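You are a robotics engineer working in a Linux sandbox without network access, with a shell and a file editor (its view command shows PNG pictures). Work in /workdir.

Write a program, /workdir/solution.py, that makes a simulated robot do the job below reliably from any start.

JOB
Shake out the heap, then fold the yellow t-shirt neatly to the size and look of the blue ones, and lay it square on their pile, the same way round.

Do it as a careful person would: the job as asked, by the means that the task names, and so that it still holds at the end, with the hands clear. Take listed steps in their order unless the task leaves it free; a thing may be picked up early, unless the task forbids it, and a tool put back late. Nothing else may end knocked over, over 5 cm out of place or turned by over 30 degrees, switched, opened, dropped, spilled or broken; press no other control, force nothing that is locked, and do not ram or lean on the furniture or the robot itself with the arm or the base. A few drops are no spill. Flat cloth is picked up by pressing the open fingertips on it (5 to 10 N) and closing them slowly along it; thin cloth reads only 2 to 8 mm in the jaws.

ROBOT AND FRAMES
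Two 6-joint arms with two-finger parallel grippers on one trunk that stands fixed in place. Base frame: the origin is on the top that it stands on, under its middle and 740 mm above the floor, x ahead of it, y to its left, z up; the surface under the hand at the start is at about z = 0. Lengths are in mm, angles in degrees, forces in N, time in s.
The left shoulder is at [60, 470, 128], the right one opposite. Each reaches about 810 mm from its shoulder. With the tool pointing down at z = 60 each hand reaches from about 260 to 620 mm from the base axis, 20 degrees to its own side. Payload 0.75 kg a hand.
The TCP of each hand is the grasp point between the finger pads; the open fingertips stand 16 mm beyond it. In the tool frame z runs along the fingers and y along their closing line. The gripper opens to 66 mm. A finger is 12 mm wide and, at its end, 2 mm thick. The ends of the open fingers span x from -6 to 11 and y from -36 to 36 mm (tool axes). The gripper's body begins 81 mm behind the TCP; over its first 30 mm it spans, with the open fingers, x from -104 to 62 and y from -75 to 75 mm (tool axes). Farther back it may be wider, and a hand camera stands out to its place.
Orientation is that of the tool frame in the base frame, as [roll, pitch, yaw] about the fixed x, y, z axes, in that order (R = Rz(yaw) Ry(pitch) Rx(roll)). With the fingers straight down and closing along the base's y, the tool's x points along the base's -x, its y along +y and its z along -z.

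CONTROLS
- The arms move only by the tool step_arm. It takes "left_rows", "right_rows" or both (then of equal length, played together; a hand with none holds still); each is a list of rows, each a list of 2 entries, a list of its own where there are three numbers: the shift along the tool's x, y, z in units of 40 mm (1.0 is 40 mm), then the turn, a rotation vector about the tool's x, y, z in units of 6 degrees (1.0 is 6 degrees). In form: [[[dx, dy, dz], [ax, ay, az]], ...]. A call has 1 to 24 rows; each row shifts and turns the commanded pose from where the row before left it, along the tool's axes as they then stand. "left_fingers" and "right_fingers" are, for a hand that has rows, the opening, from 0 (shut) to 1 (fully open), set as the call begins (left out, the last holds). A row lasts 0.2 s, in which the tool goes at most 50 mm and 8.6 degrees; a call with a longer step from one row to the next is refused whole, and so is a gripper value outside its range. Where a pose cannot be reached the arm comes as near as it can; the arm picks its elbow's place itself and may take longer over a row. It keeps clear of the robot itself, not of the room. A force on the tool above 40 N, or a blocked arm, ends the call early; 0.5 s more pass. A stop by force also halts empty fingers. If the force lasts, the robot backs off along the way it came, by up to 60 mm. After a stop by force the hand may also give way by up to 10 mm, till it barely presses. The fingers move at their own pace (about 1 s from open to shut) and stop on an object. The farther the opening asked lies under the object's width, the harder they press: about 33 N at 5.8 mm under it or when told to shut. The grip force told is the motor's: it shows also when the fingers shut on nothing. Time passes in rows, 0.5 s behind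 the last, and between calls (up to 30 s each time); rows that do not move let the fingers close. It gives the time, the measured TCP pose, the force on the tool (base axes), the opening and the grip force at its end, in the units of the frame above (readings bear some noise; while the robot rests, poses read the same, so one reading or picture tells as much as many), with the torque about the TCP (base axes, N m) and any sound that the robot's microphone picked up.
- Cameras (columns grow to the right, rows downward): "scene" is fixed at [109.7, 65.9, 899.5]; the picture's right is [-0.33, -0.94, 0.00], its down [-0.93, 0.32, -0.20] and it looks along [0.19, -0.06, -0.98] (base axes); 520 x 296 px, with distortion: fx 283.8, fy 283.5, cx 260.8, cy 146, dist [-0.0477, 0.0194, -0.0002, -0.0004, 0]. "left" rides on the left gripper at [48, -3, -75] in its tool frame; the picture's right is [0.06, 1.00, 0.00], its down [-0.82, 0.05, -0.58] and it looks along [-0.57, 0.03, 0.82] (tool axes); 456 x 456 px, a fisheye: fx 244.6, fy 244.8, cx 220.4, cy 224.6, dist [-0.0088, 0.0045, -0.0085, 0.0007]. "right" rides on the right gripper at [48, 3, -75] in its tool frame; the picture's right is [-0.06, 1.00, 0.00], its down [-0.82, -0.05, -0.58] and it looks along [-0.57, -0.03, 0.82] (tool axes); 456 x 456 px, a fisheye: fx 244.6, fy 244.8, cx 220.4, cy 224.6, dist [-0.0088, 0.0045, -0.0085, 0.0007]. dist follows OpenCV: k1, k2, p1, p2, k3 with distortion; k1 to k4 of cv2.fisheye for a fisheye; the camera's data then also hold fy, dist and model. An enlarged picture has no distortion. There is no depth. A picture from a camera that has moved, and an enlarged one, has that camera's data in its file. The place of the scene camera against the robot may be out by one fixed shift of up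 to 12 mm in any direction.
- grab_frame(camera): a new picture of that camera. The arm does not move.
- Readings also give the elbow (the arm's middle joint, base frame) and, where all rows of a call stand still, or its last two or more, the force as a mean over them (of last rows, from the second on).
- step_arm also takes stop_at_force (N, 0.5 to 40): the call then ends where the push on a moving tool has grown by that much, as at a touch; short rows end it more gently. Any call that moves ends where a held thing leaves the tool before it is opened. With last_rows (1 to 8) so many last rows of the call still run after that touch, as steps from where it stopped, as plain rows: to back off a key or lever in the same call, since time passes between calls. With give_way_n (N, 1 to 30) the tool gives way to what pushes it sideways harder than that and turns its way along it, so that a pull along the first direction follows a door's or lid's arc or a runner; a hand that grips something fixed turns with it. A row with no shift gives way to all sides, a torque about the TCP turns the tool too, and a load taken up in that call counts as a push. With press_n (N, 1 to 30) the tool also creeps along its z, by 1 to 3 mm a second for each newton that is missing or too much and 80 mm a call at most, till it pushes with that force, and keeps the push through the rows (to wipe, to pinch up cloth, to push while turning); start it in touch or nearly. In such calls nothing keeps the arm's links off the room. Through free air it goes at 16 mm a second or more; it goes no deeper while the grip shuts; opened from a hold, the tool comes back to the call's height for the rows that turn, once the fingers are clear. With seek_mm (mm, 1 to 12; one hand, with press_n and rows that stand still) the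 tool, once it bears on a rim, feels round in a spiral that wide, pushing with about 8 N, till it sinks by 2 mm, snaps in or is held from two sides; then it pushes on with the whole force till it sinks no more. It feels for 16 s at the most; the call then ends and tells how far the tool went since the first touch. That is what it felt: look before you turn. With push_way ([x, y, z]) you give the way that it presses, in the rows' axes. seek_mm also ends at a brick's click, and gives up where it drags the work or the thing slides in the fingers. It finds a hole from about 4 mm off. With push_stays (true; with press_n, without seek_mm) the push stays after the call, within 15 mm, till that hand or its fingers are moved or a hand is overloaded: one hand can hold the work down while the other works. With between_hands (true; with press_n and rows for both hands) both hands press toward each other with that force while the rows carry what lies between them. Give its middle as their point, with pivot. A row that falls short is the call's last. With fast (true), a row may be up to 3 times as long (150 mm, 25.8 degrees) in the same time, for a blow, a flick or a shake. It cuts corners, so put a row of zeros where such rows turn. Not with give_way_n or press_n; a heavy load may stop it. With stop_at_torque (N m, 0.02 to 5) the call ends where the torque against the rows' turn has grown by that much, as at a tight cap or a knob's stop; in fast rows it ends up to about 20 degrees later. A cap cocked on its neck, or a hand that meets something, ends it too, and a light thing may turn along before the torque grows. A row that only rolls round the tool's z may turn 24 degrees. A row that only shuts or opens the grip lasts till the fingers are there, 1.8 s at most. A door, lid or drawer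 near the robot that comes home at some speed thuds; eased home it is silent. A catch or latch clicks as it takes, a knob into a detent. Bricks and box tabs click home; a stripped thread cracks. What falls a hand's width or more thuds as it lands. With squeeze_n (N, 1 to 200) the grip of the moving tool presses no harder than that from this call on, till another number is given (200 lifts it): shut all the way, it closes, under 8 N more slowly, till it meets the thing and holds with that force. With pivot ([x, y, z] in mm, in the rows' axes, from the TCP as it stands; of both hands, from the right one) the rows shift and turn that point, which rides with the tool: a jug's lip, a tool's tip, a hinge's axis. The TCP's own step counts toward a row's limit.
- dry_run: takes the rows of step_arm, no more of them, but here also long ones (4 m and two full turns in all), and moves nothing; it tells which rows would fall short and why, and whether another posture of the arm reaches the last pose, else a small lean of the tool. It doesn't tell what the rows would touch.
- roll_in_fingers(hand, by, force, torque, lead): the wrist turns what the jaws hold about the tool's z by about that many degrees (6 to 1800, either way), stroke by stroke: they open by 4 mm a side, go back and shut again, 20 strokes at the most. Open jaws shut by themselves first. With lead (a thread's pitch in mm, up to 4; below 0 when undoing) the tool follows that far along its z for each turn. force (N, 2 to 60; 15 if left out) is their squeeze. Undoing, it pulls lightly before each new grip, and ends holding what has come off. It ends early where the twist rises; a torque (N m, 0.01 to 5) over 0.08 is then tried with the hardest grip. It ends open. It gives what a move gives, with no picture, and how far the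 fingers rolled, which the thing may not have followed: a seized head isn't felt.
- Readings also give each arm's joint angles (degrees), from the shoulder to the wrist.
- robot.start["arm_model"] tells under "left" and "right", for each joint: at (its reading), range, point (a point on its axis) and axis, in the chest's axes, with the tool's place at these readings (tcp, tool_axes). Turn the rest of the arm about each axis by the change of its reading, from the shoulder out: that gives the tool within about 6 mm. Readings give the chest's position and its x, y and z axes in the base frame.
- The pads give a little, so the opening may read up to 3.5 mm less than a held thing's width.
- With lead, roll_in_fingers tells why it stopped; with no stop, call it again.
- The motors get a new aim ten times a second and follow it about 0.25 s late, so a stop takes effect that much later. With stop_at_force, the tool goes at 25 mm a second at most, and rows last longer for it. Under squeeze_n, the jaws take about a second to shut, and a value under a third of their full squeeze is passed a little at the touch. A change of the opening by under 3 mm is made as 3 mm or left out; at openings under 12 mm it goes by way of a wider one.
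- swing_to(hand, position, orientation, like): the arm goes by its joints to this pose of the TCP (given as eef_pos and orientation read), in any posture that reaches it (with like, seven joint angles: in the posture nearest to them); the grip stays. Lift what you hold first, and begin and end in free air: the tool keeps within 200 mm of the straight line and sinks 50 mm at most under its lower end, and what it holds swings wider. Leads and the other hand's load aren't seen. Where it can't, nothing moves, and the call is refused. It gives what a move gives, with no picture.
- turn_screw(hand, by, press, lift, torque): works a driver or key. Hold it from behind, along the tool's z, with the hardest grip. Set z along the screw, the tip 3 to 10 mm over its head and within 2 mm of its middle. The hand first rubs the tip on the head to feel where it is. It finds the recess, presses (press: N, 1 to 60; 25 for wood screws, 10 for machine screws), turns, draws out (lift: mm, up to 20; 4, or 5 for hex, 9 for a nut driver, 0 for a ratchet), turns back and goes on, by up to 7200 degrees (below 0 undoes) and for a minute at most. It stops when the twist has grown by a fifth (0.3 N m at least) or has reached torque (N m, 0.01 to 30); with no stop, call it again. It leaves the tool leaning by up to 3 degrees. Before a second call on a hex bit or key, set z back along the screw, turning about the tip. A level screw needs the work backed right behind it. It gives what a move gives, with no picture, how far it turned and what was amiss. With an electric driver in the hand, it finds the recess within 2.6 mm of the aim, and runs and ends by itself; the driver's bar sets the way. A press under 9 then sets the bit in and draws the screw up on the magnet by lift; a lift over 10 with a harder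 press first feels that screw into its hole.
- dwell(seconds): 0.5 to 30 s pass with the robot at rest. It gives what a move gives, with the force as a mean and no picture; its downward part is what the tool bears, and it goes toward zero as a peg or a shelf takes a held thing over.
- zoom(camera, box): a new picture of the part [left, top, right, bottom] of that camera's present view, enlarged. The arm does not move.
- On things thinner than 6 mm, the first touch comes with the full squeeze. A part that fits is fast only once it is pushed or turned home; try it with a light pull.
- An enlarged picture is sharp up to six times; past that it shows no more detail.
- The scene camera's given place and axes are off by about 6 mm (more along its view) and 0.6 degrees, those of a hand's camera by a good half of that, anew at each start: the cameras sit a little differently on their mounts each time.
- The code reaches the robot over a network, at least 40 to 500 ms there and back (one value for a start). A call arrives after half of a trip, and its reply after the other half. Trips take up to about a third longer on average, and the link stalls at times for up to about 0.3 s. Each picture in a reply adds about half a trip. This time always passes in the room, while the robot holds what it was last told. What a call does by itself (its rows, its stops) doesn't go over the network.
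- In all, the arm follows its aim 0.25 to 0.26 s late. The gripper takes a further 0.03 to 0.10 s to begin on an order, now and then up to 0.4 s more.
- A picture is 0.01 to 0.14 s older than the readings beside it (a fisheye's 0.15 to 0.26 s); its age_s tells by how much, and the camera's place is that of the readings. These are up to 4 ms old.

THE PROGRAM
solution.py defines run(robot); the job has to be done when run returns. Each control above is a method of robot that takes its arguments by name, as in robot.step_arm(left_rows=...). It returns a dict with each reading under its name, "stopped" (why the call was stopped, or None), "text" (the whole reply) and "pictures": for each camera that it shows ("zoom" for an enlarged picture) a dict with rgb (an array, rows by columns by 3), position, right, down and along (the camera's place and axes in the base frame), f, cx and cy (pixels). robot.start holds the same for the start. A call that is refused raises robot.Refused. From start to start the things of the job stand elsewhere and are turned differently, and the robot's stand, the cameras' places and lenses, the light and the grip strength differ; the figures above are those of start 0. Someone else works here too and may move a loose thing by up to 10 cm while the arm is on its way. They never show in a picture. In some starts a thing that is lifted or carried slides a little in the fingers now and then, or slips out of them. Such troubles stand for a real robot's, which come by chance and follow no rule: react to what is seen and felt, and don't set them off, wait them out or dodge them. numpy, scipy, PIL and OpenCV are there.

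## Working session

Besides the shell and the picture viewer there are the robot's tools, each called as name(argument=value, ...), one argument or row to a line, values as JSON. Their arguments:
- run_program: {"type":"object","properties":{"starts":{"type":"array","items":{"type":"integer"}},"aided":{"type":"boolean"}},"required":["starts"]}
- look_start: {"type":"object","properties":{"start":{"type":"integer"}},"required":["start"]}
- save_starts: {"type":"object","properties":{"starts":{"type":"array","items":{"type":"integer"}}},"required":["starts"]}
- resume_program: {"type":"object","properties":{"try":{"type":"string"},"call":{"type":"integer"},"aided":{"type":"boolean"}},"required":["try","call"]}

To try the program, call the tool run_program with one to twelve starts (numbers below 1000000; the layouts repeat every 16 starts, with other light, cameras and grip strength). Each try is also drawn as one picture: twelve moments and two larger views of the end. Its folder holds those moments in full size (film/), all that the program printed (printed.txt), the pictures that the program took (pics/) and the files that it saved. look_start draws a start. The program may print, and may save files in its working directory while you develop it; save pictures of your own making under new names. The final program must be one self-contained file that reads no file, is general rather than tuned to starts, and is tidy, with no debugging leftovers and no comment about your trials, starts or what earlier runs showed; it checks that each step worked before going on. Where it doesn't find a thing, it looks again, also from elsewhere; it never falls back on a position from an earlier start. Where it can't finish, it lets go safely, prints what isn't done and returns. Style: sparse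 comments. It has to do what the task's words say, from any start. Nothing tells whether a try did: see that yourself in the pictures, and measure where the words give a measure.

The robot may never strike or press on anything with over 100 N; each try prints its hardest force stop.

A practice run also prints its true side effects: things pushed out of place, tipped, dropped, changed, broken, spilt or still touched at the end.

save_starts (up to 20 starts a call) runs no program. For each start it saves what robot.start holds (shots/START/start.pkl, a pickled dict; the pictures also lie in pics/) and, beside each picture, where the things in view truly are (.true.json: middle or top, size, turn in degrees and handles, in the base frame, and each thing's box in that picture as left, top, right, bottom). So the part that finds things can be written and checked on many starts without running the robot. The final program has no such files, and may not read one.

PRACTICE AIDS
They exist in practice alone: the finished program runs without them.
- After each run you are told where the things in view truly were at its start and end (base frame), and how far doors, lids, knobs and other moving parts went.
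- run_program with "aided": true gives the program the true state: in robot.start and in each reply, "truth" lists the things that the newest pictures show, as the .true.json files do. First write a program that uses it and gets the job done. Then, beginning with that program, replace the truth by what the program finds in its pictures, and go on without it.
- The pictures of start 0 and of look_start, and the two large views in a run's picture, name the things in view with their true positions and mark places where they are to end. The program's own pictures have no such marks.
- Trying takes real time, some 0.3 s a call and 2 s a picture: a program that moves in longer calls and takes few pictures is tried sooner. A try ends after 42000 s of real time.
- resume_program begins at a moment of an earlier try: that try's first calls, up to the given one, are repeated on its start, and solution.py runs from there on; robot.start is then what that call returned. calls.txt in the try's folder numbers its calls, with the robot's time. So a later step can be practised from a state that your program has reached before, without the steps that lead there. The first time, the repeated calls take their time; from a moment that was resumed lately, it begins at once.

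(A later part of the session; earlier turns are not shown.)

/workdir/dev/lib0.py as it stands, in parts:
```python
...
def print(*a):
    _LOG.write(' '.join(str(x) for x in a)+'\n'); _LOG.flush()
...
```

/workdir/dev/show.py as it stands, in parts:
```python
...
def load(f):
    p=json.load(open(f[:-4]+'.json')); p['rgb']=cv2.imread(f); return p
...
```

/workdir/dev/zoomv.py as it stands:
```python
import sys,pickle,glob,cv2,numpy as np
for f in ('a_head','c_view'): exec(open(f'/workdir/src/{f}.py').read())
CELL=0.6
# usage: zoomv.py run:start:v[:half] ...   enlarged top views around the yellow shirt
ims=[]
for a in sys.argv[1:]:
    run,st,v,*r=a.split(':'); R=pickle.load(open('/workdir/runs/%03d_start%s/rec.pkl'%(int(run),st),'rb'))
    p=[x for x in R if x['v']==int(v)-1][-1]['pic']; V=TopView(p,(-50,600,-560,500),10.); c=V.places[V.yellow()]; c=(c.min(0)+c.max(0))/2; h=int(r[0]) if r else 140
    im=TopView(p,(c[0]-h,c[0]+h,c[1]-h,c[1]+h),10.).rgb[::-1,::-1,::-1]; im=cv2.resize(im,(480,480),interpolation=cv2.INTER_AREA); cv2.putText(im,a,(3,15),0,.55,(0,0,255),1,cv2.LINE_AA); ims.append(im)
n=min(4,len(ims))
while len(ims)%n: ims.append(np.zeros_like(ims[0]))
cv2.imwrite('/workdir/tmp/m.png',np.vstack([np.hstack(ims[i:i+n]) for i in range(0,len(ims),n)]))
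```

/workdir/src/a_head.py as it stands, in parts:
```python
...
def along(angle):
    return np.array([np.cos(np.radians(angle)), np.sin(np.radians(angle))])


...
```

View /workdir/tmp/m.png

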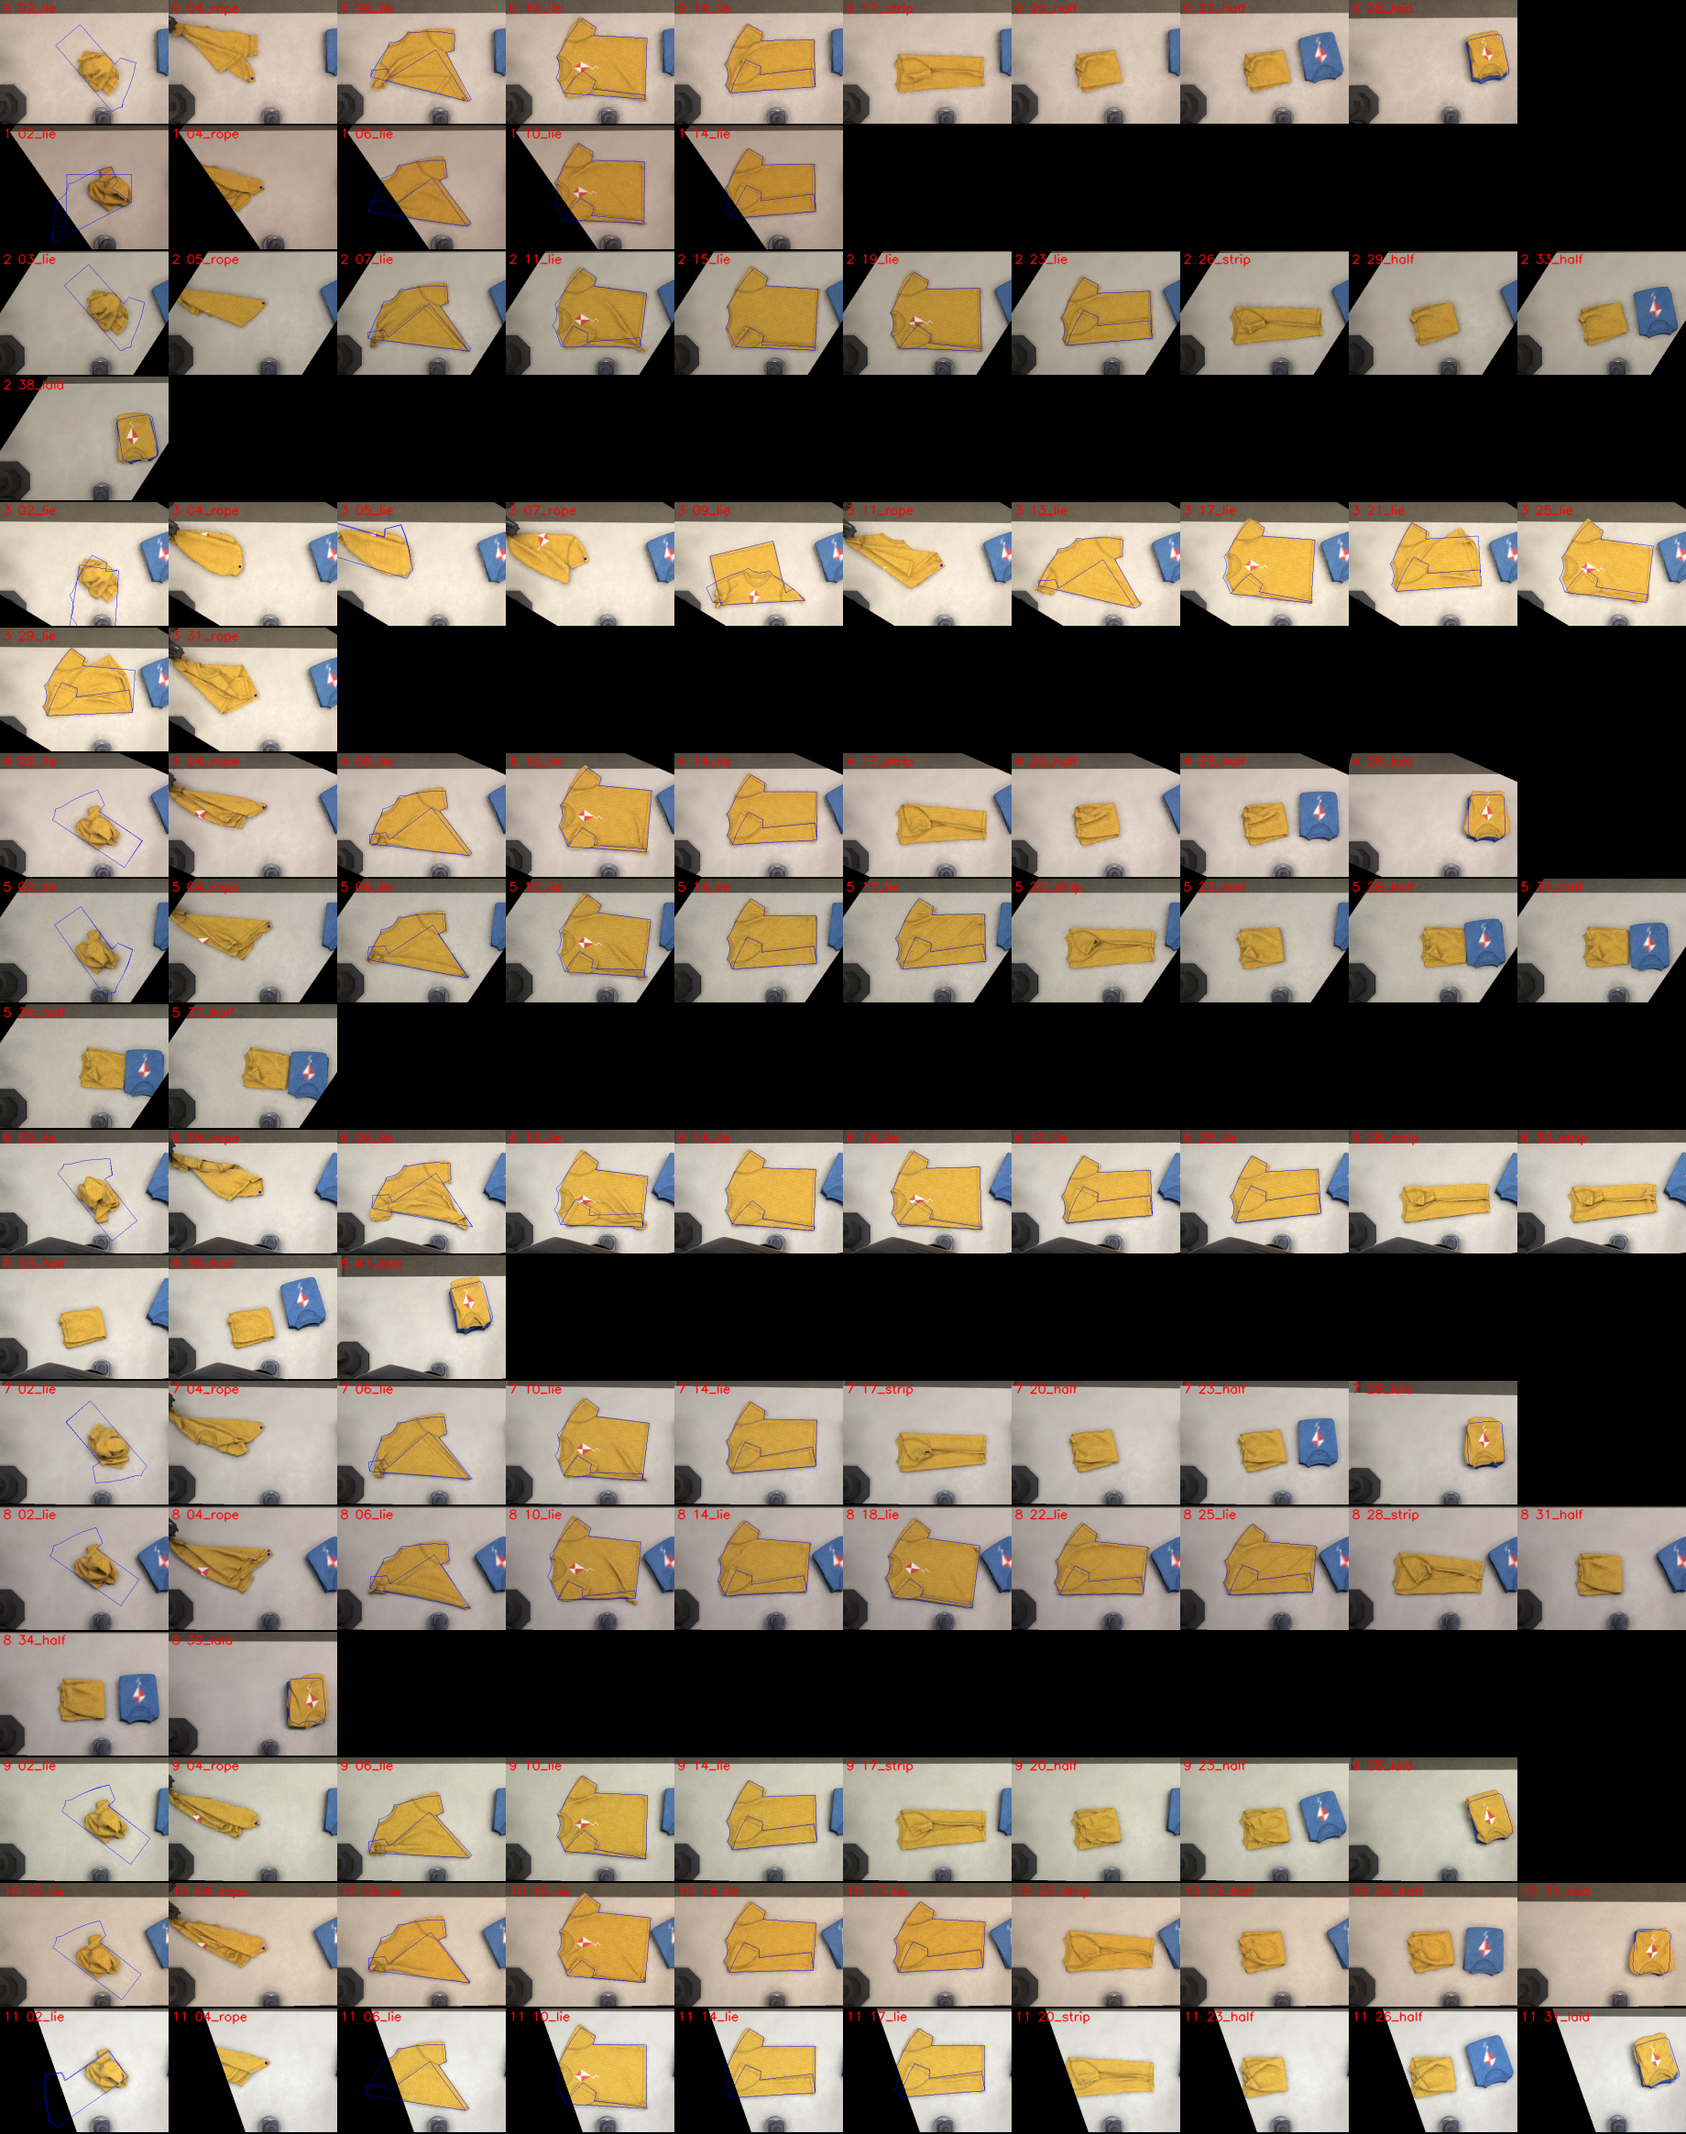

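```bash
cd /workdir && for s in 0 1 2 3 4 5 6 7 8 9 10 11; do echo "== $s"; grep -E '> (laid|strip|half|pile)|^push|SETB' runs/030_start$s/log.txt | cut -c1-170; done; python3 dev/zoomv.py 30:0:28:170 30:2:38:170 30:4:28:170 30:6:41:170 30:7:28:170 30:8:39:170 30:9:28:170 30:10:31:170 30:11:31:170 29:12:10:170
```

```text
== 0
<v01> pile [ 321. -349.] 5 0.939 1.0 [([310.0, -349.0, 31.0], 3.0), ([298.0, -355.0, 10.0], 1.0)]
<v17> strip 439 [182, 165, 142] 2.2
<v20> half 217 [182, 165] 2.1 -79
<v21> pile [ 321. -349.] 5 0.94 1.0 [([310.0, -349.0, 31.0], 3.0), ([298.0, -355.0, 10.0], 1.0)]
push 90 162 9
<v22> pile [ 294. -180.] 12 0.951 1.0 [([282.0, -180.0, 31.0], 12.0), ([271.0, -191.0, 10.0], 9.0)]
<v23> half 217 [182, 165] 2.2 -79
<v28> laid [  5.  -7.  17. -12.  20.  20.] 3.6 1.1 [([282.0, -180.0, 31.0], 12.0), ([271.0, -191.0, 10.0], 9.0)]
<v29> pile [ 305. -176.] 17 0.851 1.0 [([282.0, -180.0, 31.0], 12.0), ([271.0, -191.0, 10.0], 9.0)]
push 270 174 -14
<v30> pile [ 334. -346.] 5 0.878 1.0 [([307.0, -348.0, 31.0], 4.0), ([294.0, -353.0, 10.0], 2.0)]
== 1
<v01> pile [ 341. -438.] -8 0.931 1.0 [([339.0, -425.0, 31.0], -9.0), ([329.0, -422.0, 10.0], -11.0)]
SETBACK the left hand holds no cloth
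== 2
<v01> pile [ 327. -360.] 24 0.837 0.57 [([305.0, -359.0, 31.0], 25.0), ([298.0, -365.0, 10.0], 22.0)]
<v02> pile [ 323. -352.] 22 0.885 0.99 [([305.0, -359.0, 31.0], 25.0), ([298.0, -365.0, 10.0], 22.0)]
<v26> strip 445 [181, 160, 138] 1.4
<v29> half 223 [181, 160] 0.9 -75
<v30> pile [ 326. -360.] 24 0.836 0.57 [([305.0, -359.0, 31.0], 25.0), ([298.0, -365.0, 10.0], 22.0)]
<v31> pile [ 327. -352.] 21 0.829 1.0 [([305.0, -359.0, 31.0], 25.0), ([298.0, -365.0, 10.0], 22.0)]
push 90 174 -14
<v32> pile [ 276. -172.] 10 0.975 1.0 [([260.0, -176.0, 31.0], 10.0), ([249.0, -187.0, 10.0], 7.0)]
<v33> half 223 [182, 161] 0.7 -76
<v38> laid [ 14.  11.  21. -11.  -1.  20.] 2.6 -2.7 [([260.0, -176.0, 31.0], 10.0), ([249.0, -187.0, 10.0], 7.0)]
<v39> pile [ 281. -163.] 2 0.9 1.0 [([260.0, -176.0, 31.0], 10.0), ([249.0, -187.0, 10.0], 7.0)]
push 270 192 21
<v40> pile [ 337. -341.] 23 0.808 0.68 [([306.0, -351.0, 31.0], 29.0), ([299.0, -351.0, 10.0], 26.0)]
== 3
<v01> pile [ 303. -290.] 22 0.909 1.0 [([325.0, -299.0, 31.0], 21.0), ([317.0, -307.0, 10.0], 18.0)]
SETBACK the shirt does not lie open
== 4
<v01> pile [ 311. -353.] 26 0.958 0.99 [([308.0, -346.0, 31.0], 27.0), ([302.0, -351.0, 10.0], 24.0)]
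<v17> strip 439 [196, 168, 142] 4.0
<v20> half 217 [196, 172] 2.6 -82
<v21> pile [ 311. -353.] 26 0.958 0.99 [([308.0, -346.0, 31.0], 27.0), ([302.0, -351.0, 10.0], 24.0)]
push 90 180 -25
<v22> pile [ 266. -172.] 1 0.974 1.0 [([269.0, -168.0, 31.0], 1.0), ([259.0, -171.0, 10.0], -2.0)]
<v23> half 217 [196, 172] 2.3 -82
<v28> laid [-18.  15.   4. -16.  12.  19.] 3.8 -2.1 [([269.0, -168.0, 31.0], 1.0), ([259.0, -171.0, 10.0], -2.0)]
<v29> pile [ 277. -176.] -2 0.858 1.0 [([269.0, -168.0, 31.0], 1.0), ([259.0, -171.0, 10.0], -2.0)]
push 270 180 30
<v30> pile [ 329. -358.] 31 0.924 0.94 [([313.0, -349.0, 31.0], 31.0), ([306.0, -354.0, 10.0], 29.0)]
== 5
<v01> pile [ 335. -347.] -5 0.98 0.68 [([330.0, -344.0, 31.0], -5.0), ([320.0, -343.0, 10.0], -7.0)]
<v20> strip 435 [193, 174, 151] 2.1
<v23> half 221 [194, 175] 2.6 -83
<v24> pile [ 335. -347.] -5 0.98 0.68 [([330.0, -344.0, 31.0], -5.0), ([320.0, -343.0, 10.0], -7.0)]
push 90 162 22
<v25> pile [ 436. -154.] -38 0.979 1.0 [([429.0, -156.0, 31.0], -37.0), ([424.0, -155.0, 10.0], -41.0)]
push 180 192 42
<v26> pile [ 252. -106.] 1 0.974 1.0 [([247.0, -106.0, 31.0], 1.0), ([240.0, -107.0, 10.0], -3.0)]
push 270 48 0
<v27> pile [ 258. -163.] 5 0.976 1.0 [([252.0, -163.0, 31.0], 7.0), ([243.0, -169.0, 10.0], 3.0)]
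<v28> half 222 [195, 175] 1.2 -89
<v31> half 223 [195, 176] 1.0 -91
<v32> pile [ 241. -144.] 2 0.977 1.0 [([236.0, -145.0, 31.0], 4.0), ([229.0, -148.0, 10.0], 0.0)]
push 270 42 -5
<v33> pile [ 238. -202.] -3 0.981 0.96 [([232.0, -202.0, 31.0], -1.0), ([226.0, -202.0, 10.0], -5.0)]
<v34> half 226 [194, 176] 1.6 -98
<v37> half 225 [194, 175] 1.2 -98
<v38> pile [ 228. -180.] -5 0.979 0.99 [([222.0, -182.0, 31.0], -3.0), ([216.0, -179.0, 10.0], -8.0)]
push 270 24 -3
<v39> pile [ 223. -221.] -5 0.979 0.88 [([218.0, -221.0, 31.0], -4.0), ([211.0, -218.0, 10.0], -9.0)]
push 90 12 -2
SETBACK right hand out of reach, approached as far as the arm can
<v40> pile [ 223. -221.] -5 0.979 0.88 [([218.0, -221.0, 31.0], -4.0), ([211.0, -218.0, 10.0], -9.0)]
push 90 12 -2
SETBACK right hand out of reach, approached as far as the arm can
<v41> pile [ 222. -221.] -5 0.98 0.88 [([218.0, -221.0, 31.0], -4.0), ([211.0, -218.0, 10.0], -9.0)]
push 90 12 -2
SETBACK right hand out of reach, approached as far as the arm can
<v42> pile [ 223. -221.] -5 0.978 0.88 [([218.0, -221.0, 31.0], -4.0), ([211.0, -218.0, 10.0], -9.0)]
push 90 12 -2
SETBACK right hand out of reach, approached as far as the arm can
<v43> pile [ 223. -221.] -5 0.979 0.88 [([218.0, -221.0, 31.0], -4.0), ([211.0, -218.0, 10.0], -9.0)]
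push 90 12 -2
SETBACK right hand out of reach, approached as far as the arm can
SETBACK the pile cannot be slid into place
== 6
<v01> pile [ 317. -327.] -24 0.971 1.0 [([305.0, -332.0, 31.0], -24.0), ([296.0, -337.0, 10.0], -26.0)]
<v28> strip 434 [172, 154, 141] 3.1
<v30> strip 430 [173, 154, 139] 3.0
<v33> half 217 [173, 159] 7.0 -78
<v34> pile [ 319. -328.] -24 0.971 1.0 [([305.0, -334.0, 31.0], -24.0), ([296.0, -338.0, 10.0], -27.0)]
push 90 174 38
<v35> pile [ 329. -153.] 14 0.962 1.0 [([317.0, -155.0, 31.0], 14.0), ([306.0, -166.0, 10.0], 11.0)]
<v36> half 217 [173, 159] 6.6 -78
<v41> laid [ 18. -13.  21. -18.   4.  32.] 2.5 -0.3 [([317.0, -155.0, 31.0], 14.0), ([306.0, -166.0, 10.0], 11.0)]
<v42> pile [ 346. -145.] 16 0.822 1.0 [([317.0, -155.0, 31.0], 14.0), ([306.0, -166.0, 10.0], 11.0)]
push 270 186 -41
<v43> pile [ 352. -341.] -22 0.823 1.0 [([312.0, -336.0, 31.0], -20.0), ([303.0, -336.0, 10.0], -21.0)]
push 180 36 -2
<v44> pile [ 321. -328.] -21 0.832 1.0 [([294.0, -329.0, 31.0], -19.0), ([288.0, -330.0, 10.0], -21.0)]
== 7
<v01> pile [ 294. -435.] 8 0.946 1.0 [([304.0, -425.0, 31.0], 10.0), ([293.0, -437.0, 10.0], 8.0)]
<v17> strip 440 [188, 165, 142] 1.8
<v20> half 220 [188, 170] 3.7 -79
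<v21> pile [ 293. -433.] 10 0.945 1.0 [([304.0, -425.0, 31.0], 10.0), ([293.0, -437.0, 10.0], 8.0)]
push 90 252 -7
<v22> pile [ 269. -166.] 3 0.971 1.0 [([277.0, -160.0, 31.0], 4.0), ([265.0, -165.0, 10.0], 2.0)]
<v23> half 220 [188, 170] 3.9 -79
<v28> laid [-0. 13. 25. -8.  6. 25.] 1.0 0.8 [([281.0, -161.0, 31.0], 6.0), ([270.0, -167.0, 10.0], 4.0)]
<v29> pile [ 283. -161.] 1 0.891 1.0 [([281.0, -161.0, 31.0], 6.0), ([270.0, -167.0, 10.0], 4.0)]
push 270 270 7
<v30> pile [ 305. -435.] 7 0.905 1.0 [([306.0, -424.0, 31.0], 12.0), ([296.0, -435.0, 10.0], 10.0)]
== 8
<v01> pile [ 286. -294.] 32 0.956 1.0 [([268.0, -294.0, 31.0], 33.0), ([263.0, -299.0, 10.0], 30.0)]
<v28> strip 442 [202, 183, 154] 2.8
<v31> half 226 [202, 186] 2.0 -90
<v32> pile [ 286. -298.] 29 0.956 1.0 [([268.0, -298.0, 31.0], 29.0), ([262.0, -302.0, 10.0], 28.0)]
push 90 126 -28
<v33> pile [ 244. -171.] 4 0.971 1.0 [([231.0, -173.0, 31.0], 3.0), ([219.0, -178.0, 10.0], 2.0)]
<v34> half 226 [202, 186] 2.0 -90
<v39> laid [ -5.  -6.  -5. -21. -18.  18.] 7.9 -2.7 [([231.0, -173.0, 31.0], 3.0), ([219.0, -178.0, 10.0], 2.0)]
<v40> pile [ 246. -182.] 4 0.887 1.0 [([231.0, -173.0, 31.0], 3.0), ([219.0, -178.0, 10.0], 2.0)]
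push 270 120 26
<v41> pile [ 286. -290.] 35 0.873 1.0 [([266.0, -284.0, 31.0], 37.0), ([262.0, -289.0, 10.0], 37.0)]
== 9
<v01> pile [ 303. -347.] -3 0.944 1.0 [([307.0, -360.0, 31.0], -4.0), ([297.0, -359.0, 10.0], -6.0)]
<v17> strip 436 [191, 170, 147] 1.7
<v20> half 231 [191, 175] 1.1 -83
<v21> pile [ 304. -348.] -3 0.945 1.0 [([307.0, -360.0, 31.0], -4.0), ([297.0, -359.0, 10.0], -6.0)]
push 90 156 17
<v22> pile [ 280. -192.] 16 0.951 1.0 [([283.0, -202.0, 31.0], 17.0), ([273.0, -213.0, 10.0], 14.0)]
<v23> half 231 [191, 174] 1.2 -83
<v28> laid [-6. -5. 21.  1.  2. 21.] 14.6 5.7 [([283.0, -202.0, 31.0], 17.0), ([273.0, -213.0, 10.0], 14.0)]
<v29> pile [ 291. -190.] 22 0.888 1.0 [([283.0, -202.0, 31.0], 17.0), ([273.0, -213.0, 10.0], 14.0)]
push 270 156 -30
<v30> pile [ 318. -348.] 1 0.889 1.0 [([308.0, -356.0, 31.0], -3.0), ([299.0, -358.0, 10.0], -3.0)]
== 10
<v01> pile [ 287. -328.] 27 0.958 1.0 [([283.0, -318.0, 31.0], 28.0), ([276.0, -323.0, 10.0], 25.0)]
<v20> strip 444 [195, 174, 147] 2.7
<v23> half 220 [196, 176] 1.7 -84
<v24> pile [ 285. -337.] 31 0.951 1.0 [([281.0, -328.0, 31.0], 32.0), ([275.0, -325.0, 10.0], 26.0)]
push 90 174 -33
<v25> pile [ 243. -155.] -3 0.966 1.0 [([240.0, -151.0, 31.0], -3.0), ([235.0, -146.0, 10.0], -7.0)]
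<v26> half 219 [196, 176] 1.7 -84
<v31> laid [-20.  16.  12. -16.  -6.   9.] 3.3 -0.3 [([241.0, -152.0, 31.0], -2.0), ([235.0, -147.0, 10.0], -6.0)]
<v32> pile [ 240. -161.] 6 0.868 1.0 [([241.0, -152.0, 31.0], -2.0), ([235.0, -147.0, 10.0], -6.0)]
push 270 186 20
<v33> pile [ 299. -351.] 31 0.879 1.0 [([295.0, -338.0, 31.0], 30.0), ([291.0, -337.0, 10.0], 26.0)]
== 11
<v01> pile [ 322. -425.] -14 0.969 0.88 [([316.0, -422.0, 31.0], -11.0), ([306.0, -420.0, 10.0], -14.0)]
<v20> strip 440 [192, 168, 146] 4.5
<v23> half 222 [191, 170] 0.9 -85
<v24> pile [ 322. -424.] -14 0.971 0.88 [([316.0, -422.0, 31.0], -11.0), ([306.0, -420.0, 10.0], -14.0)]
push 90 234 32
<v25> pile [ 315. -181.] 17 0.964 1.0 [([305.0, -184.0, 31.0], 18.0), ([295.0, -193.0, 10.0], 15.0)]
<v26> half 222 [191, 170] 0.9 -85
<v31> laid [10. -4. 16. -1. 13. 26.] 7.6 2.6 [([305.0, -184.0, 31.0], 18.0), ([295.0, -193.0, 10.0], 15.0)]
<v32> pile [ 334. -172.] 19 0.867 1.0 [([305.0, -184.0, 31.0], 18.0), ([295.0, -193.0, 10.0], 15.0)]
push 270 246 -41
<v33> pile [ 312. -415.] -22 0.878 0.87 [([299.0, -412.0, 31.0], -18.0), ([290.0, -412.0, 10.0], -19.0)]
```

View /workdir/tmp/m.png

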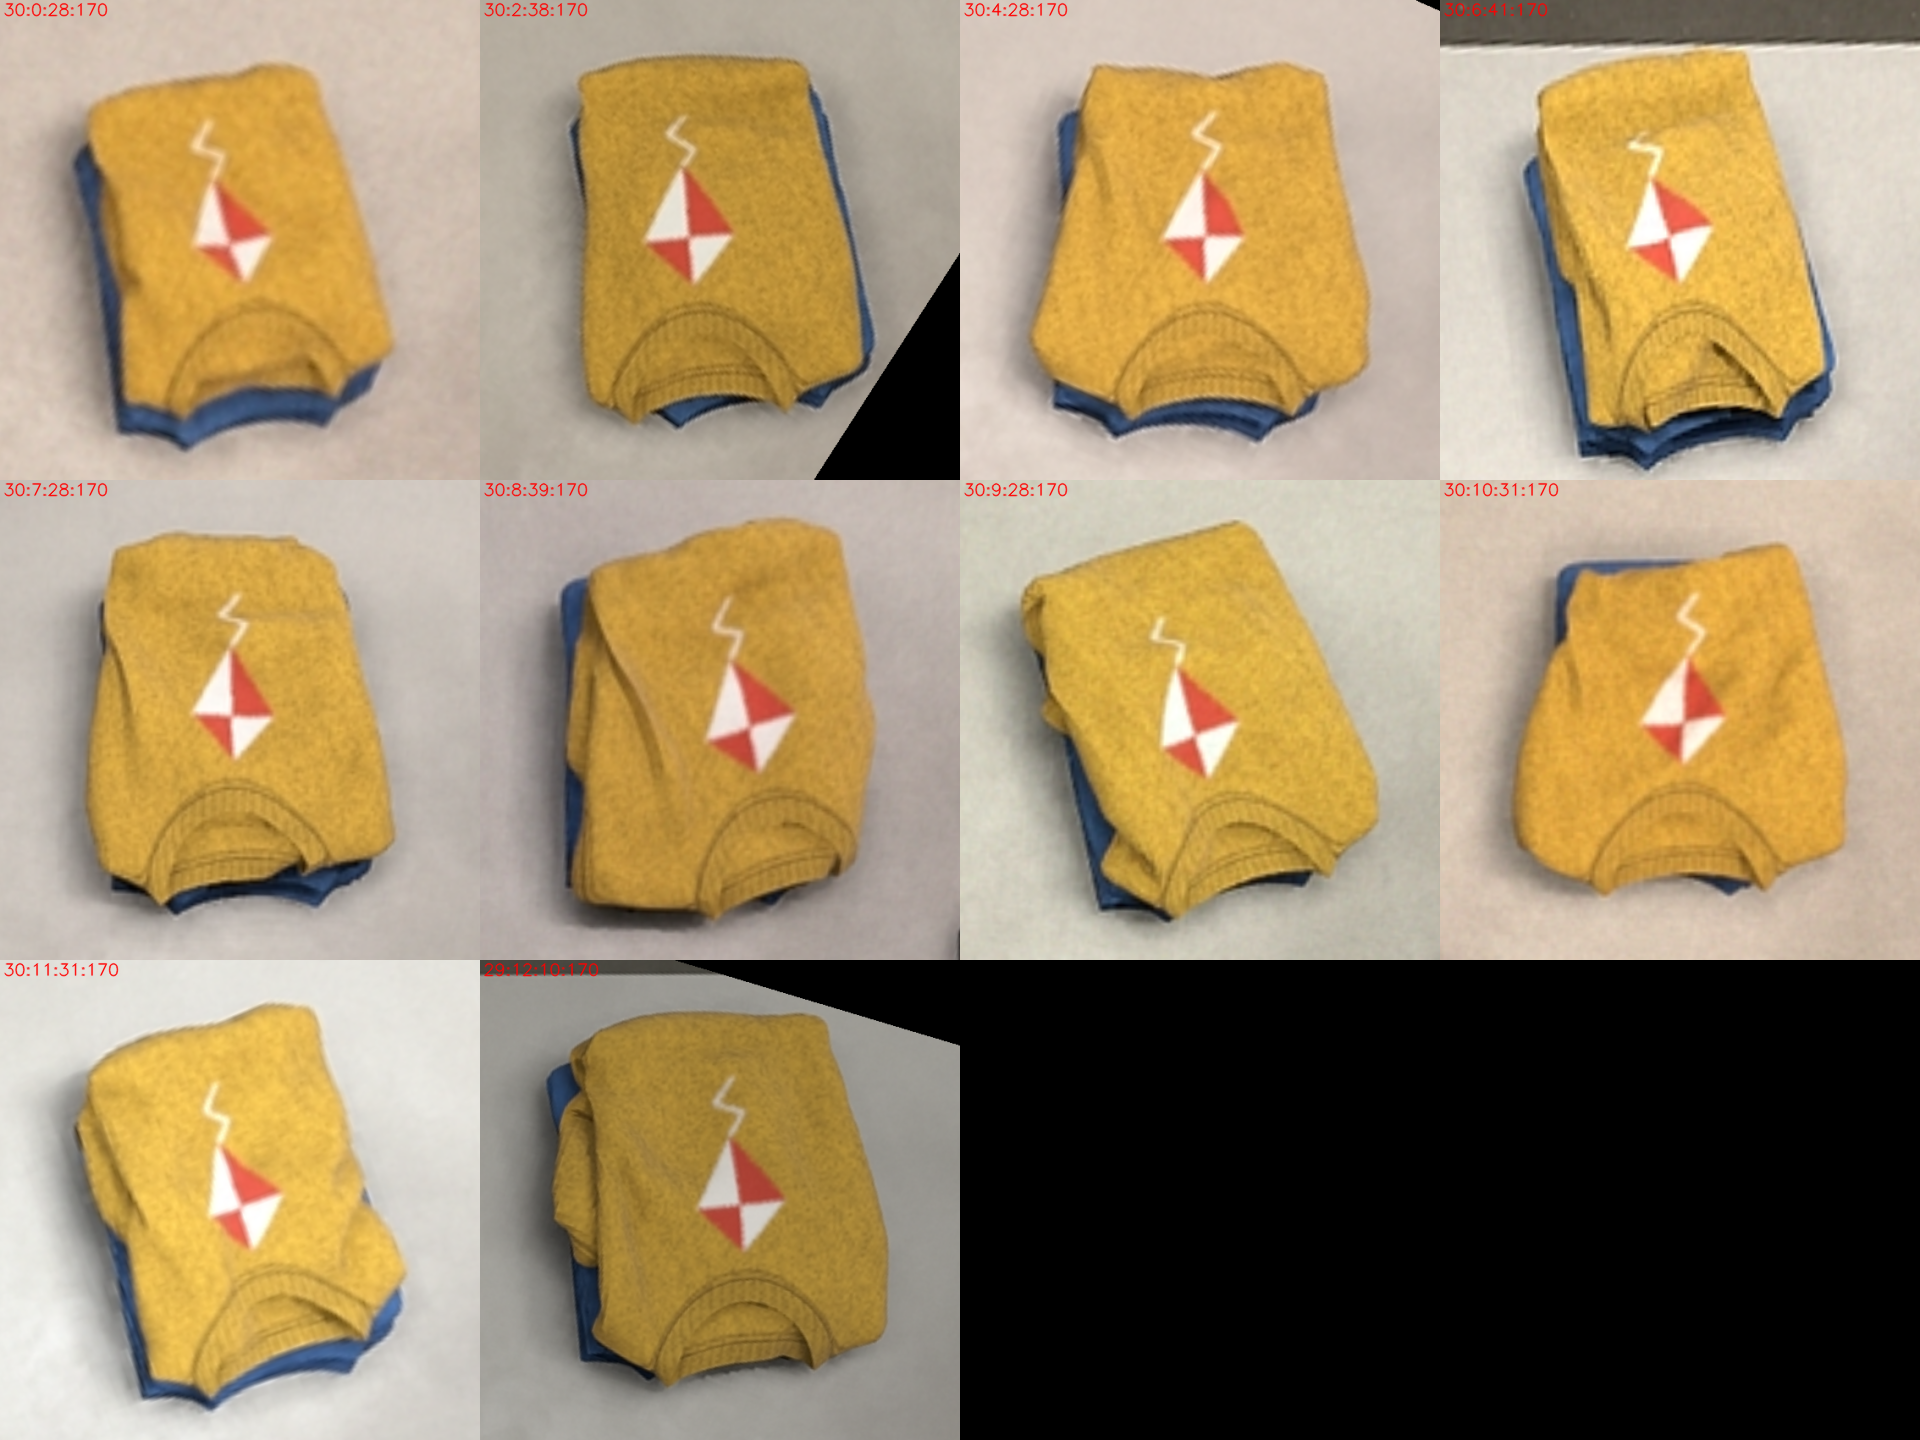

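```bash
cd /workdir && python3 - <<'E'
import pickle,numpy as np
for s in (0,2,4,6,7,8,9,10,11):
    R=pickle.load(open(f'runs/030_start{s}/rec.pkl','rb'))
    T=R[-1]['truth']
    print(s)
    for t in T:
        if 'shirt' in t['name']: print('   ',{k:v for k,v in t.items() if k not in('box','own_corners')})
E
ls runs/030_start0 runs/030_start0/film
```

```text
0
    {'name': 'yellow t-shirt', 'centre': [333.0, -348.0, 58.0], 'corners': [[424.0, -411.0, 62.0], [425.0, -267.0, 62.0], [227.0, -264.0, 49.0], [238.0, -446.0, 49.0]], 'top_z': 83.0, 'lies_open': 0.25, 'neck': [226.0, -353.0, 43.0]}
    {'name': 'folded blue t-shirt', 'centre': [307.0, -348.0, 31.0], 'size': [189.0, 229.0, 21.0], 'yaw': 94.0, 'tilt': 0, 'foot_top_z': [21.0, 42.0]}
    {'name': 'folded blue t-shirt', 'centre': [294.0, -353.0, 10.0], 'size': [189.0, 229.0, 21.0], 'yaw': 92.0, 'tilt': 0, 'foot_top_z': [-2.0, 22.0]}
2
    {'name': 'yellow t-shirt', 'centre': [323.0, -337.0, 59.0], 'corners': [[428.0, -360.0, 50.0], [376.0, -227.0, 69.0], [181.0, -302.0, 40.0], [261.0, -464.0, 52.0]], 'top_z': 83.0, 'lies_open': 0.27, 'neck': [210.0, -376.0, 43.0]}
    {'name': 'folded blue t-shirt', 'centre': [306.0, -351.0, 31.0], 'size': [189.0, 229.0, 21.0], 'yaw': 119.0, 'tilt': 0, 'foot_top_z': [21.0, 42.0]}
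    {'name': 'folded blue t-shirt', 'centre': [299.0, -351.0, 10.0], 'size': [189.0, 229.0, 21.0], 'yaw': 116.0, 'tilt': 0, 'foot_top_z': [-2.0, 22.0]}
4
    {'name': 'yellow t-shirt', 'centre': [329.0, -346.0, 58.0], 'corners': [[448.0, -359.0, 75.0], [382.0, -227.0, 59.0], [198.0, -305.0, 43.0], [308.0, -484.0, 55.0]], 'top_z': 80.0, 'lies_open': 0.28, 'neck': [240.0, -407.0, 43.0]}
    {'name': 'folded blue t-shirt', 'centre': [313.0, -349.0, 31.0], 'size': [189.0, 229.0, 21.0], 'yaw': 121.0, 'tilt': 0, 'foot_top_z': [21.0, 42.0]}
    {'name': 'folded blue t-shirt', 'centre': [306.0, -354.0, 10.0], 'size': [189.0, 229.0, 21.0], 'yaw': 119.0, 'tilt': 0, 'foot_top_z': [-2.0, 22.0]}
6
    {'name': 'yellow t-shirt', 'centre': [321.0, -340.0, 60.0], 'corners': [[435.0, -304.0, 68.0], [242.0, -221.0, 42.0], [181.0, -371.0, 50.0], [378.0, -428.0, 78.0]], 'top_z': 85.0, 'lies_open': 0.24, 'neck': [209.0, -288.0, 43.0]}
    {'name': 'folded blue t-shirt', 'centre': [294.0, -329.0, 31.0], 'size': [189.0, 229.0, 21.0], 'yaw': 71.0, 'tilt': 0, 'foot_top_z': [21.0, 42.0]}
    {'name': 'folded blue t-shirt', 'centre': [288.0, -330.0, 10.0], 'size': [189.0, 229.0, 21.0], 'yaw': 69.0, 'tilt': 0, 'foot_top_z': [-2.0, 22.0]}
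7
    {'name': 'yellow t-shirt', 'centre': [322.0, -413.0, 57.0], 'corners': [[435.0, -441.0, 50.0], [402.0, -324.0, 74.0], [197.0, -349.0, 56.0], [240.0, -534.0, 49.0]], 'top_z': 83.0, 'lies_open': 0.28, 'neck': [205.0, -437.0, 46.0]}
    {'name': 'folded blue t-shirt', 'centre': [306.0, -424.0, 31.0], 'size': [189.0, 229.0, 21.0], 'yaw': 102.0, 'tilt': 0, 'foot_top_z': [21.0, 42.0]}
    {'name': 'folded blue t-shirt', 'centre': [296.0, -435.0, 10.0], 'size': [189.0, 229.0, 21.0], 'yaw': 100.0, 'tilt': 0, 'foot_top_z': [-2.0, 22.0]}
8
    {'name': 'yellow t-shirt', 'centre': [284.0, -286.0, 56.0], 'corners': [[404.0, -291.0, 71.0], [295.0, -170.0, 67.0], [127.0, -277.0, 31.0], [242.0, -422.0, 14.0]], 'top_z': 93.0, 'lies_open': 0.3, 'neck': [211.0, -395.0, 43.0]}
    {'name': 'folded blue t-shirt', 'centre': [266.0, -284.0, 31.0], 'size': [189.0, 229.0, 21.0], 'yaw': 127.0, 'tilt': 0, 'foot_top_z': [21.0, 42.0]}
    {'name': 'folded blue t-shirt', 'centre': [262.0, -289.0, 10.0], 'size': [189.0, 229.0, 21.0], 'yaw': 127.0, 'tilt': 0, 'foot_top_z': [-2.0, 22.0]}
9
    {'name': 'yellow t-shirt', 'centre': [337.0, -354.0, 59.0], 'corners': [[418.0, -431.0, 60.0], [432.0, -271.0, 64.0], [194.0, -300.0, 39.0], [212.0, -450.0, 49.0]], 'top_z': 85.0, 'lies_open': 0.29, 'neck': [204.0, -356.0, 43.0]}
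    {'name': 'folded blue t-shirt', 'centre': [308.0, -356.0, 31.0], 'size': [189.0, 229.0, 21.0], 'yaw': 87.0, 'tilt': 0, 'foot_top_z': [21.0, 42.0]}
    {'name': 'folded blue t-shirt', 'centre': [299.0, -358.0, 10.0], 'size': [189.0, 229.0, 21.0], 'yaw': 87.0, 'tilt': 0, 'foot_top_z': [-2.0, 22.0]}
10
    {'name': 'yellow t-shirt', 'centre': [297.0, -335.0, 58.0], 'corners': [[423.0, -334.0, 69.0], [345.0, -226.0, 50.0], [167.0, -299.0, 65.0], [282.0, -470.0, 55.0]], 'top_z': 90.0, 'lies_open': 0.28, 'neck': [210.0, -392.0, 46.0]}
    {'name': 'folded blue t-shirt', 'centre': [295.0, -338.0, 31.0], 'size': [189.0, 229.0, 21.0], 'yaw': 120.0, 'tilt': 0, 'foot_top_z': [21.0, 42.0]}
    {'name': 'folded blue t-shirt', 'centre': [291.0, -337.0, 10.0], 'size': [189.0, 229.0, 21.0], 'yaw': 116.0, 'tilt': 0, 'foot_top_z': [-2.0, 22.0]}
11
    {'name': 'yellow t-shirt', 'centre': [332.0, -420.0, 59.0], 'corners': [[441.0, -383.0, 69.0], [252.0, -302.0, 48.0], [209.0, -481.0, 48.0], [389.0, -524.0, 67.0]], 'top_z': 87.0, 'lies_open': 0.27, 'neck': [215.0, -383.0, 43.0]}
    {'name': 'folded blue t-shirt', 'centre': [299.0, -412.0, 31.0], 'size': [189.0, 229.0, 21.0], 'yaw': 72.0, 'tilt': 0, 'foot_top_z': [21.0, 42.0]}
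    {'name': 'folded blue t-shirt', 'centre': [290.0, -412.0, 10.0], 'size': [189.0, 229.0, 21.0], 'yaw': 71.0, 'tilt': 0, 'foot_top_z': [-2.0, 22.0]}
runs/030_start0:
calls.txt
film
film.png
log.txt
pics
printed.txt
rec.pkl
solution.py
v01_pile.png
v02_lie.png
v03_sight.png
v04_rope.png
v05_sight.png
v06_lie.png
v07_lay.png
v08_sight.png
v09_sight.png
v10_lie.png
v11_lay.png
v12_sight.png
v13_sight.png
v14_lie.png
v15_sight.png
v16_sight.png
v17_strip.png
v18_sight.png
v19_dragged.png
v20_half.png
v21_pile.png
v22_pile.png
v23_half.png
v24_sight.png
v25_sight.png
v26_grip_fold.png
v27_grip_fold.png
v28_laid.png
v29_pile.png
v30_pile.png

runs/030_start0/film:
00_0s.png
01_13s.png
02_27s.png
03_49s.png
04_70s.png
05_83s.png
06_101s.png
07_119s.png
08_143s.png
09_171s.png
10_190s.png
11_221s.png
```

View /workdir/runs/030_start4/film.png

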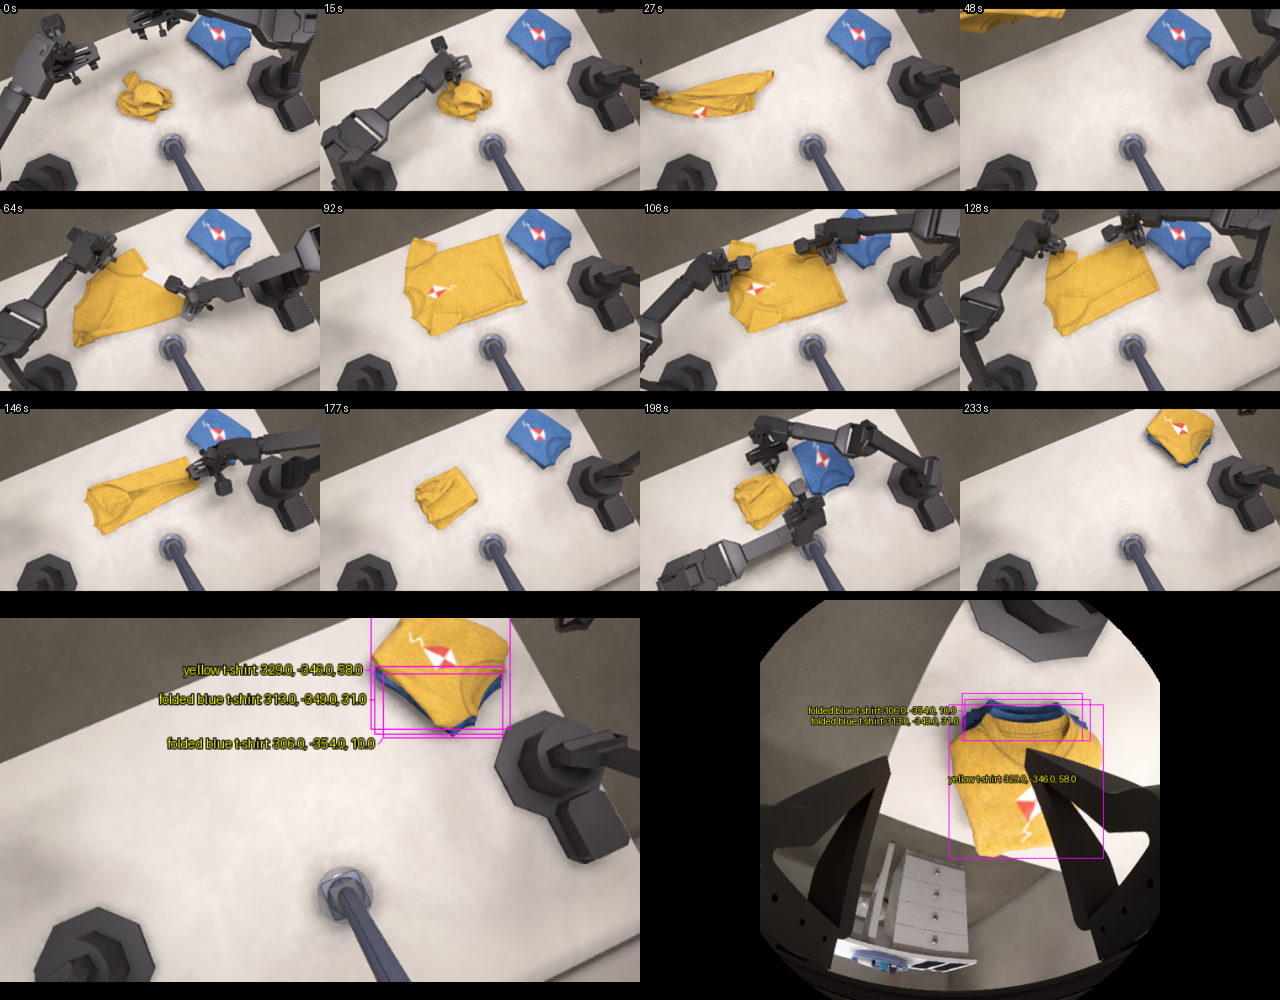

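```bash
cd /workdir && cat > dev/ends.py <<'E'
import pickle,numpy as np,sys,glob
for f in ('a_head',): exec(open(f'/workdir/src/{f}.py').read())
for d in sorted(glob.glob('/workdir/runs/%03d_*'%int(sys.argv[1])),key=lambda d:int(d.split('start')[-1])):
    R=pickle.load(open(d+'/rec.pkl','rb')); T=R[-1]['truth']
    if not T: continue
    Y=[t for t in T if 'yellow' in t['name']]; B=sorted([t for t in T if 'blue' in t['name']],key=lambda t:-t['centre'][2])
    if not Y or not B or Y[0]['centre'][2]<40: continue
    Y=Y[0]; B=B[0]; M=np.array([along(B['yaw']-90),along(B['yaw'])]); loc=lambda p:(np.array(p)[...,:2]-B['centre'][:2])@M.T
    C=loc(Y['corners']); C=C[np.argsort((np.degrees(np.arctan2(C[:,1],C[:,0])))%360)]
    print(d.split('start')[-1].rjust(3),'ctr',loc(Y['centre']).round().astype(int),'neck',loc(Y['neck']).round().astype(int),'FL,BL,BR,FR',C.round().astype(int).tolist(),'top',Y['top_z'],Y['centre'][2],Y['lies_open'],'hem',loc(Y['own_corners'])[:2].round().astype(int).tolist(),'slv',loc(Y['own_corners'])[2:].round().astype(int).tolist())
E
python3 dev/ends.py 30; python3 dev/zoomv.py 30:0:17:240 30:0:20:150 30:2:26:240 30:2:29:150 30:4:17:240 30:4:20:150 30:6:28:240 30:6:33:150 30:7:17:240 30:7:20:150 30:8:28:240 30:8:31:150 30:9:17:240 30:9:20:150 30:10:20:240 30:10:23:150
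```

```text
  0 ctr [26 -2] neck [-81   1] FL,BL,BR,FR [[123, 73], [-74, 89], [-76, -93], [112, -71]] top 83.0 58.0 0.25 hem [[-73, -28], [-56, 11]] slv [[-28, -54], [-11, 33]]
  2 ctr [22  4] neck [-96  25] FL,BL,BR,FR [[121, 75], [-86, 103], [-94, -77], [102, -67]] top 83.0 59.0 0.27 hem [[-62, -6], [-36, 1]] slv [[-43, -43], [-27, 34]]
  4 ctr [15 -6] neck [-92 -12] FL,BL,BR,FR [[122, 69], [-76, 97], [-74, -113], [111, -78]] top 80.0 58.0 0.28 hem [[-73, -76], [-76, 38]] slv [[-65, -13], [-41, 15]]
  6 ctr [29 -2] neck [-94  11] FL,BL,BR,FR [[125, 70], [-84, 85], [-93, -77], [112, -66]] top 85.0 60.0 0.24 hem [[-53, -18], [-18, -6]] slv [[-48, -59], [10, 10]]
  7 ctr [18  7] neck [-101    8] FL,BL,BR,FR [[115, 78], [-91, 96], [-87, -94], [123, -43]] top 83.0 57.0 0.28 hem [[-69, -48], [-42, 30]] slv [[-49, -9], [-49, 35]]
  8 ctr [ 13 -12] neck [-111  -56] FL,BL,BR,FR [[92, 74], [-107, 89], [-102, -96], [106, -89]] top 93.0 56.0 0.3 hem [[-40, -56], [-60, 45]] slv [[-99, -19], [-4, 6]]
  9 ctr [29  4] neck [-104   -5] FL,BL,BR,FR [[119, 91], [-117, 50], [-91, -99], [114, -69]] top 85.0 59.0 0.29 hem [[-28, -44], [2, 54]] slv [[-42, -20], [-2, 18]]
 10 ctr [3 2] neck [-101   -4] FL,BL,BR,FR [[99, 72], [-91, 98], [-77, -108], [113, -61]] top 90.0 58.0 0.28 hem [[-78, -71], [-101, 62]] slv [[-93, 18], [-45, 16]]
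 11 ctr [34  3] neck [-89   2] FL,BL,BR,FR [[126, 71], [-79, 90], [-64, -93], [120, -79]] top 87.0 59.0 0.27 hem [[-48, -14], [-33, 42]] slv [[-42, -39], [-1, 45]]
```

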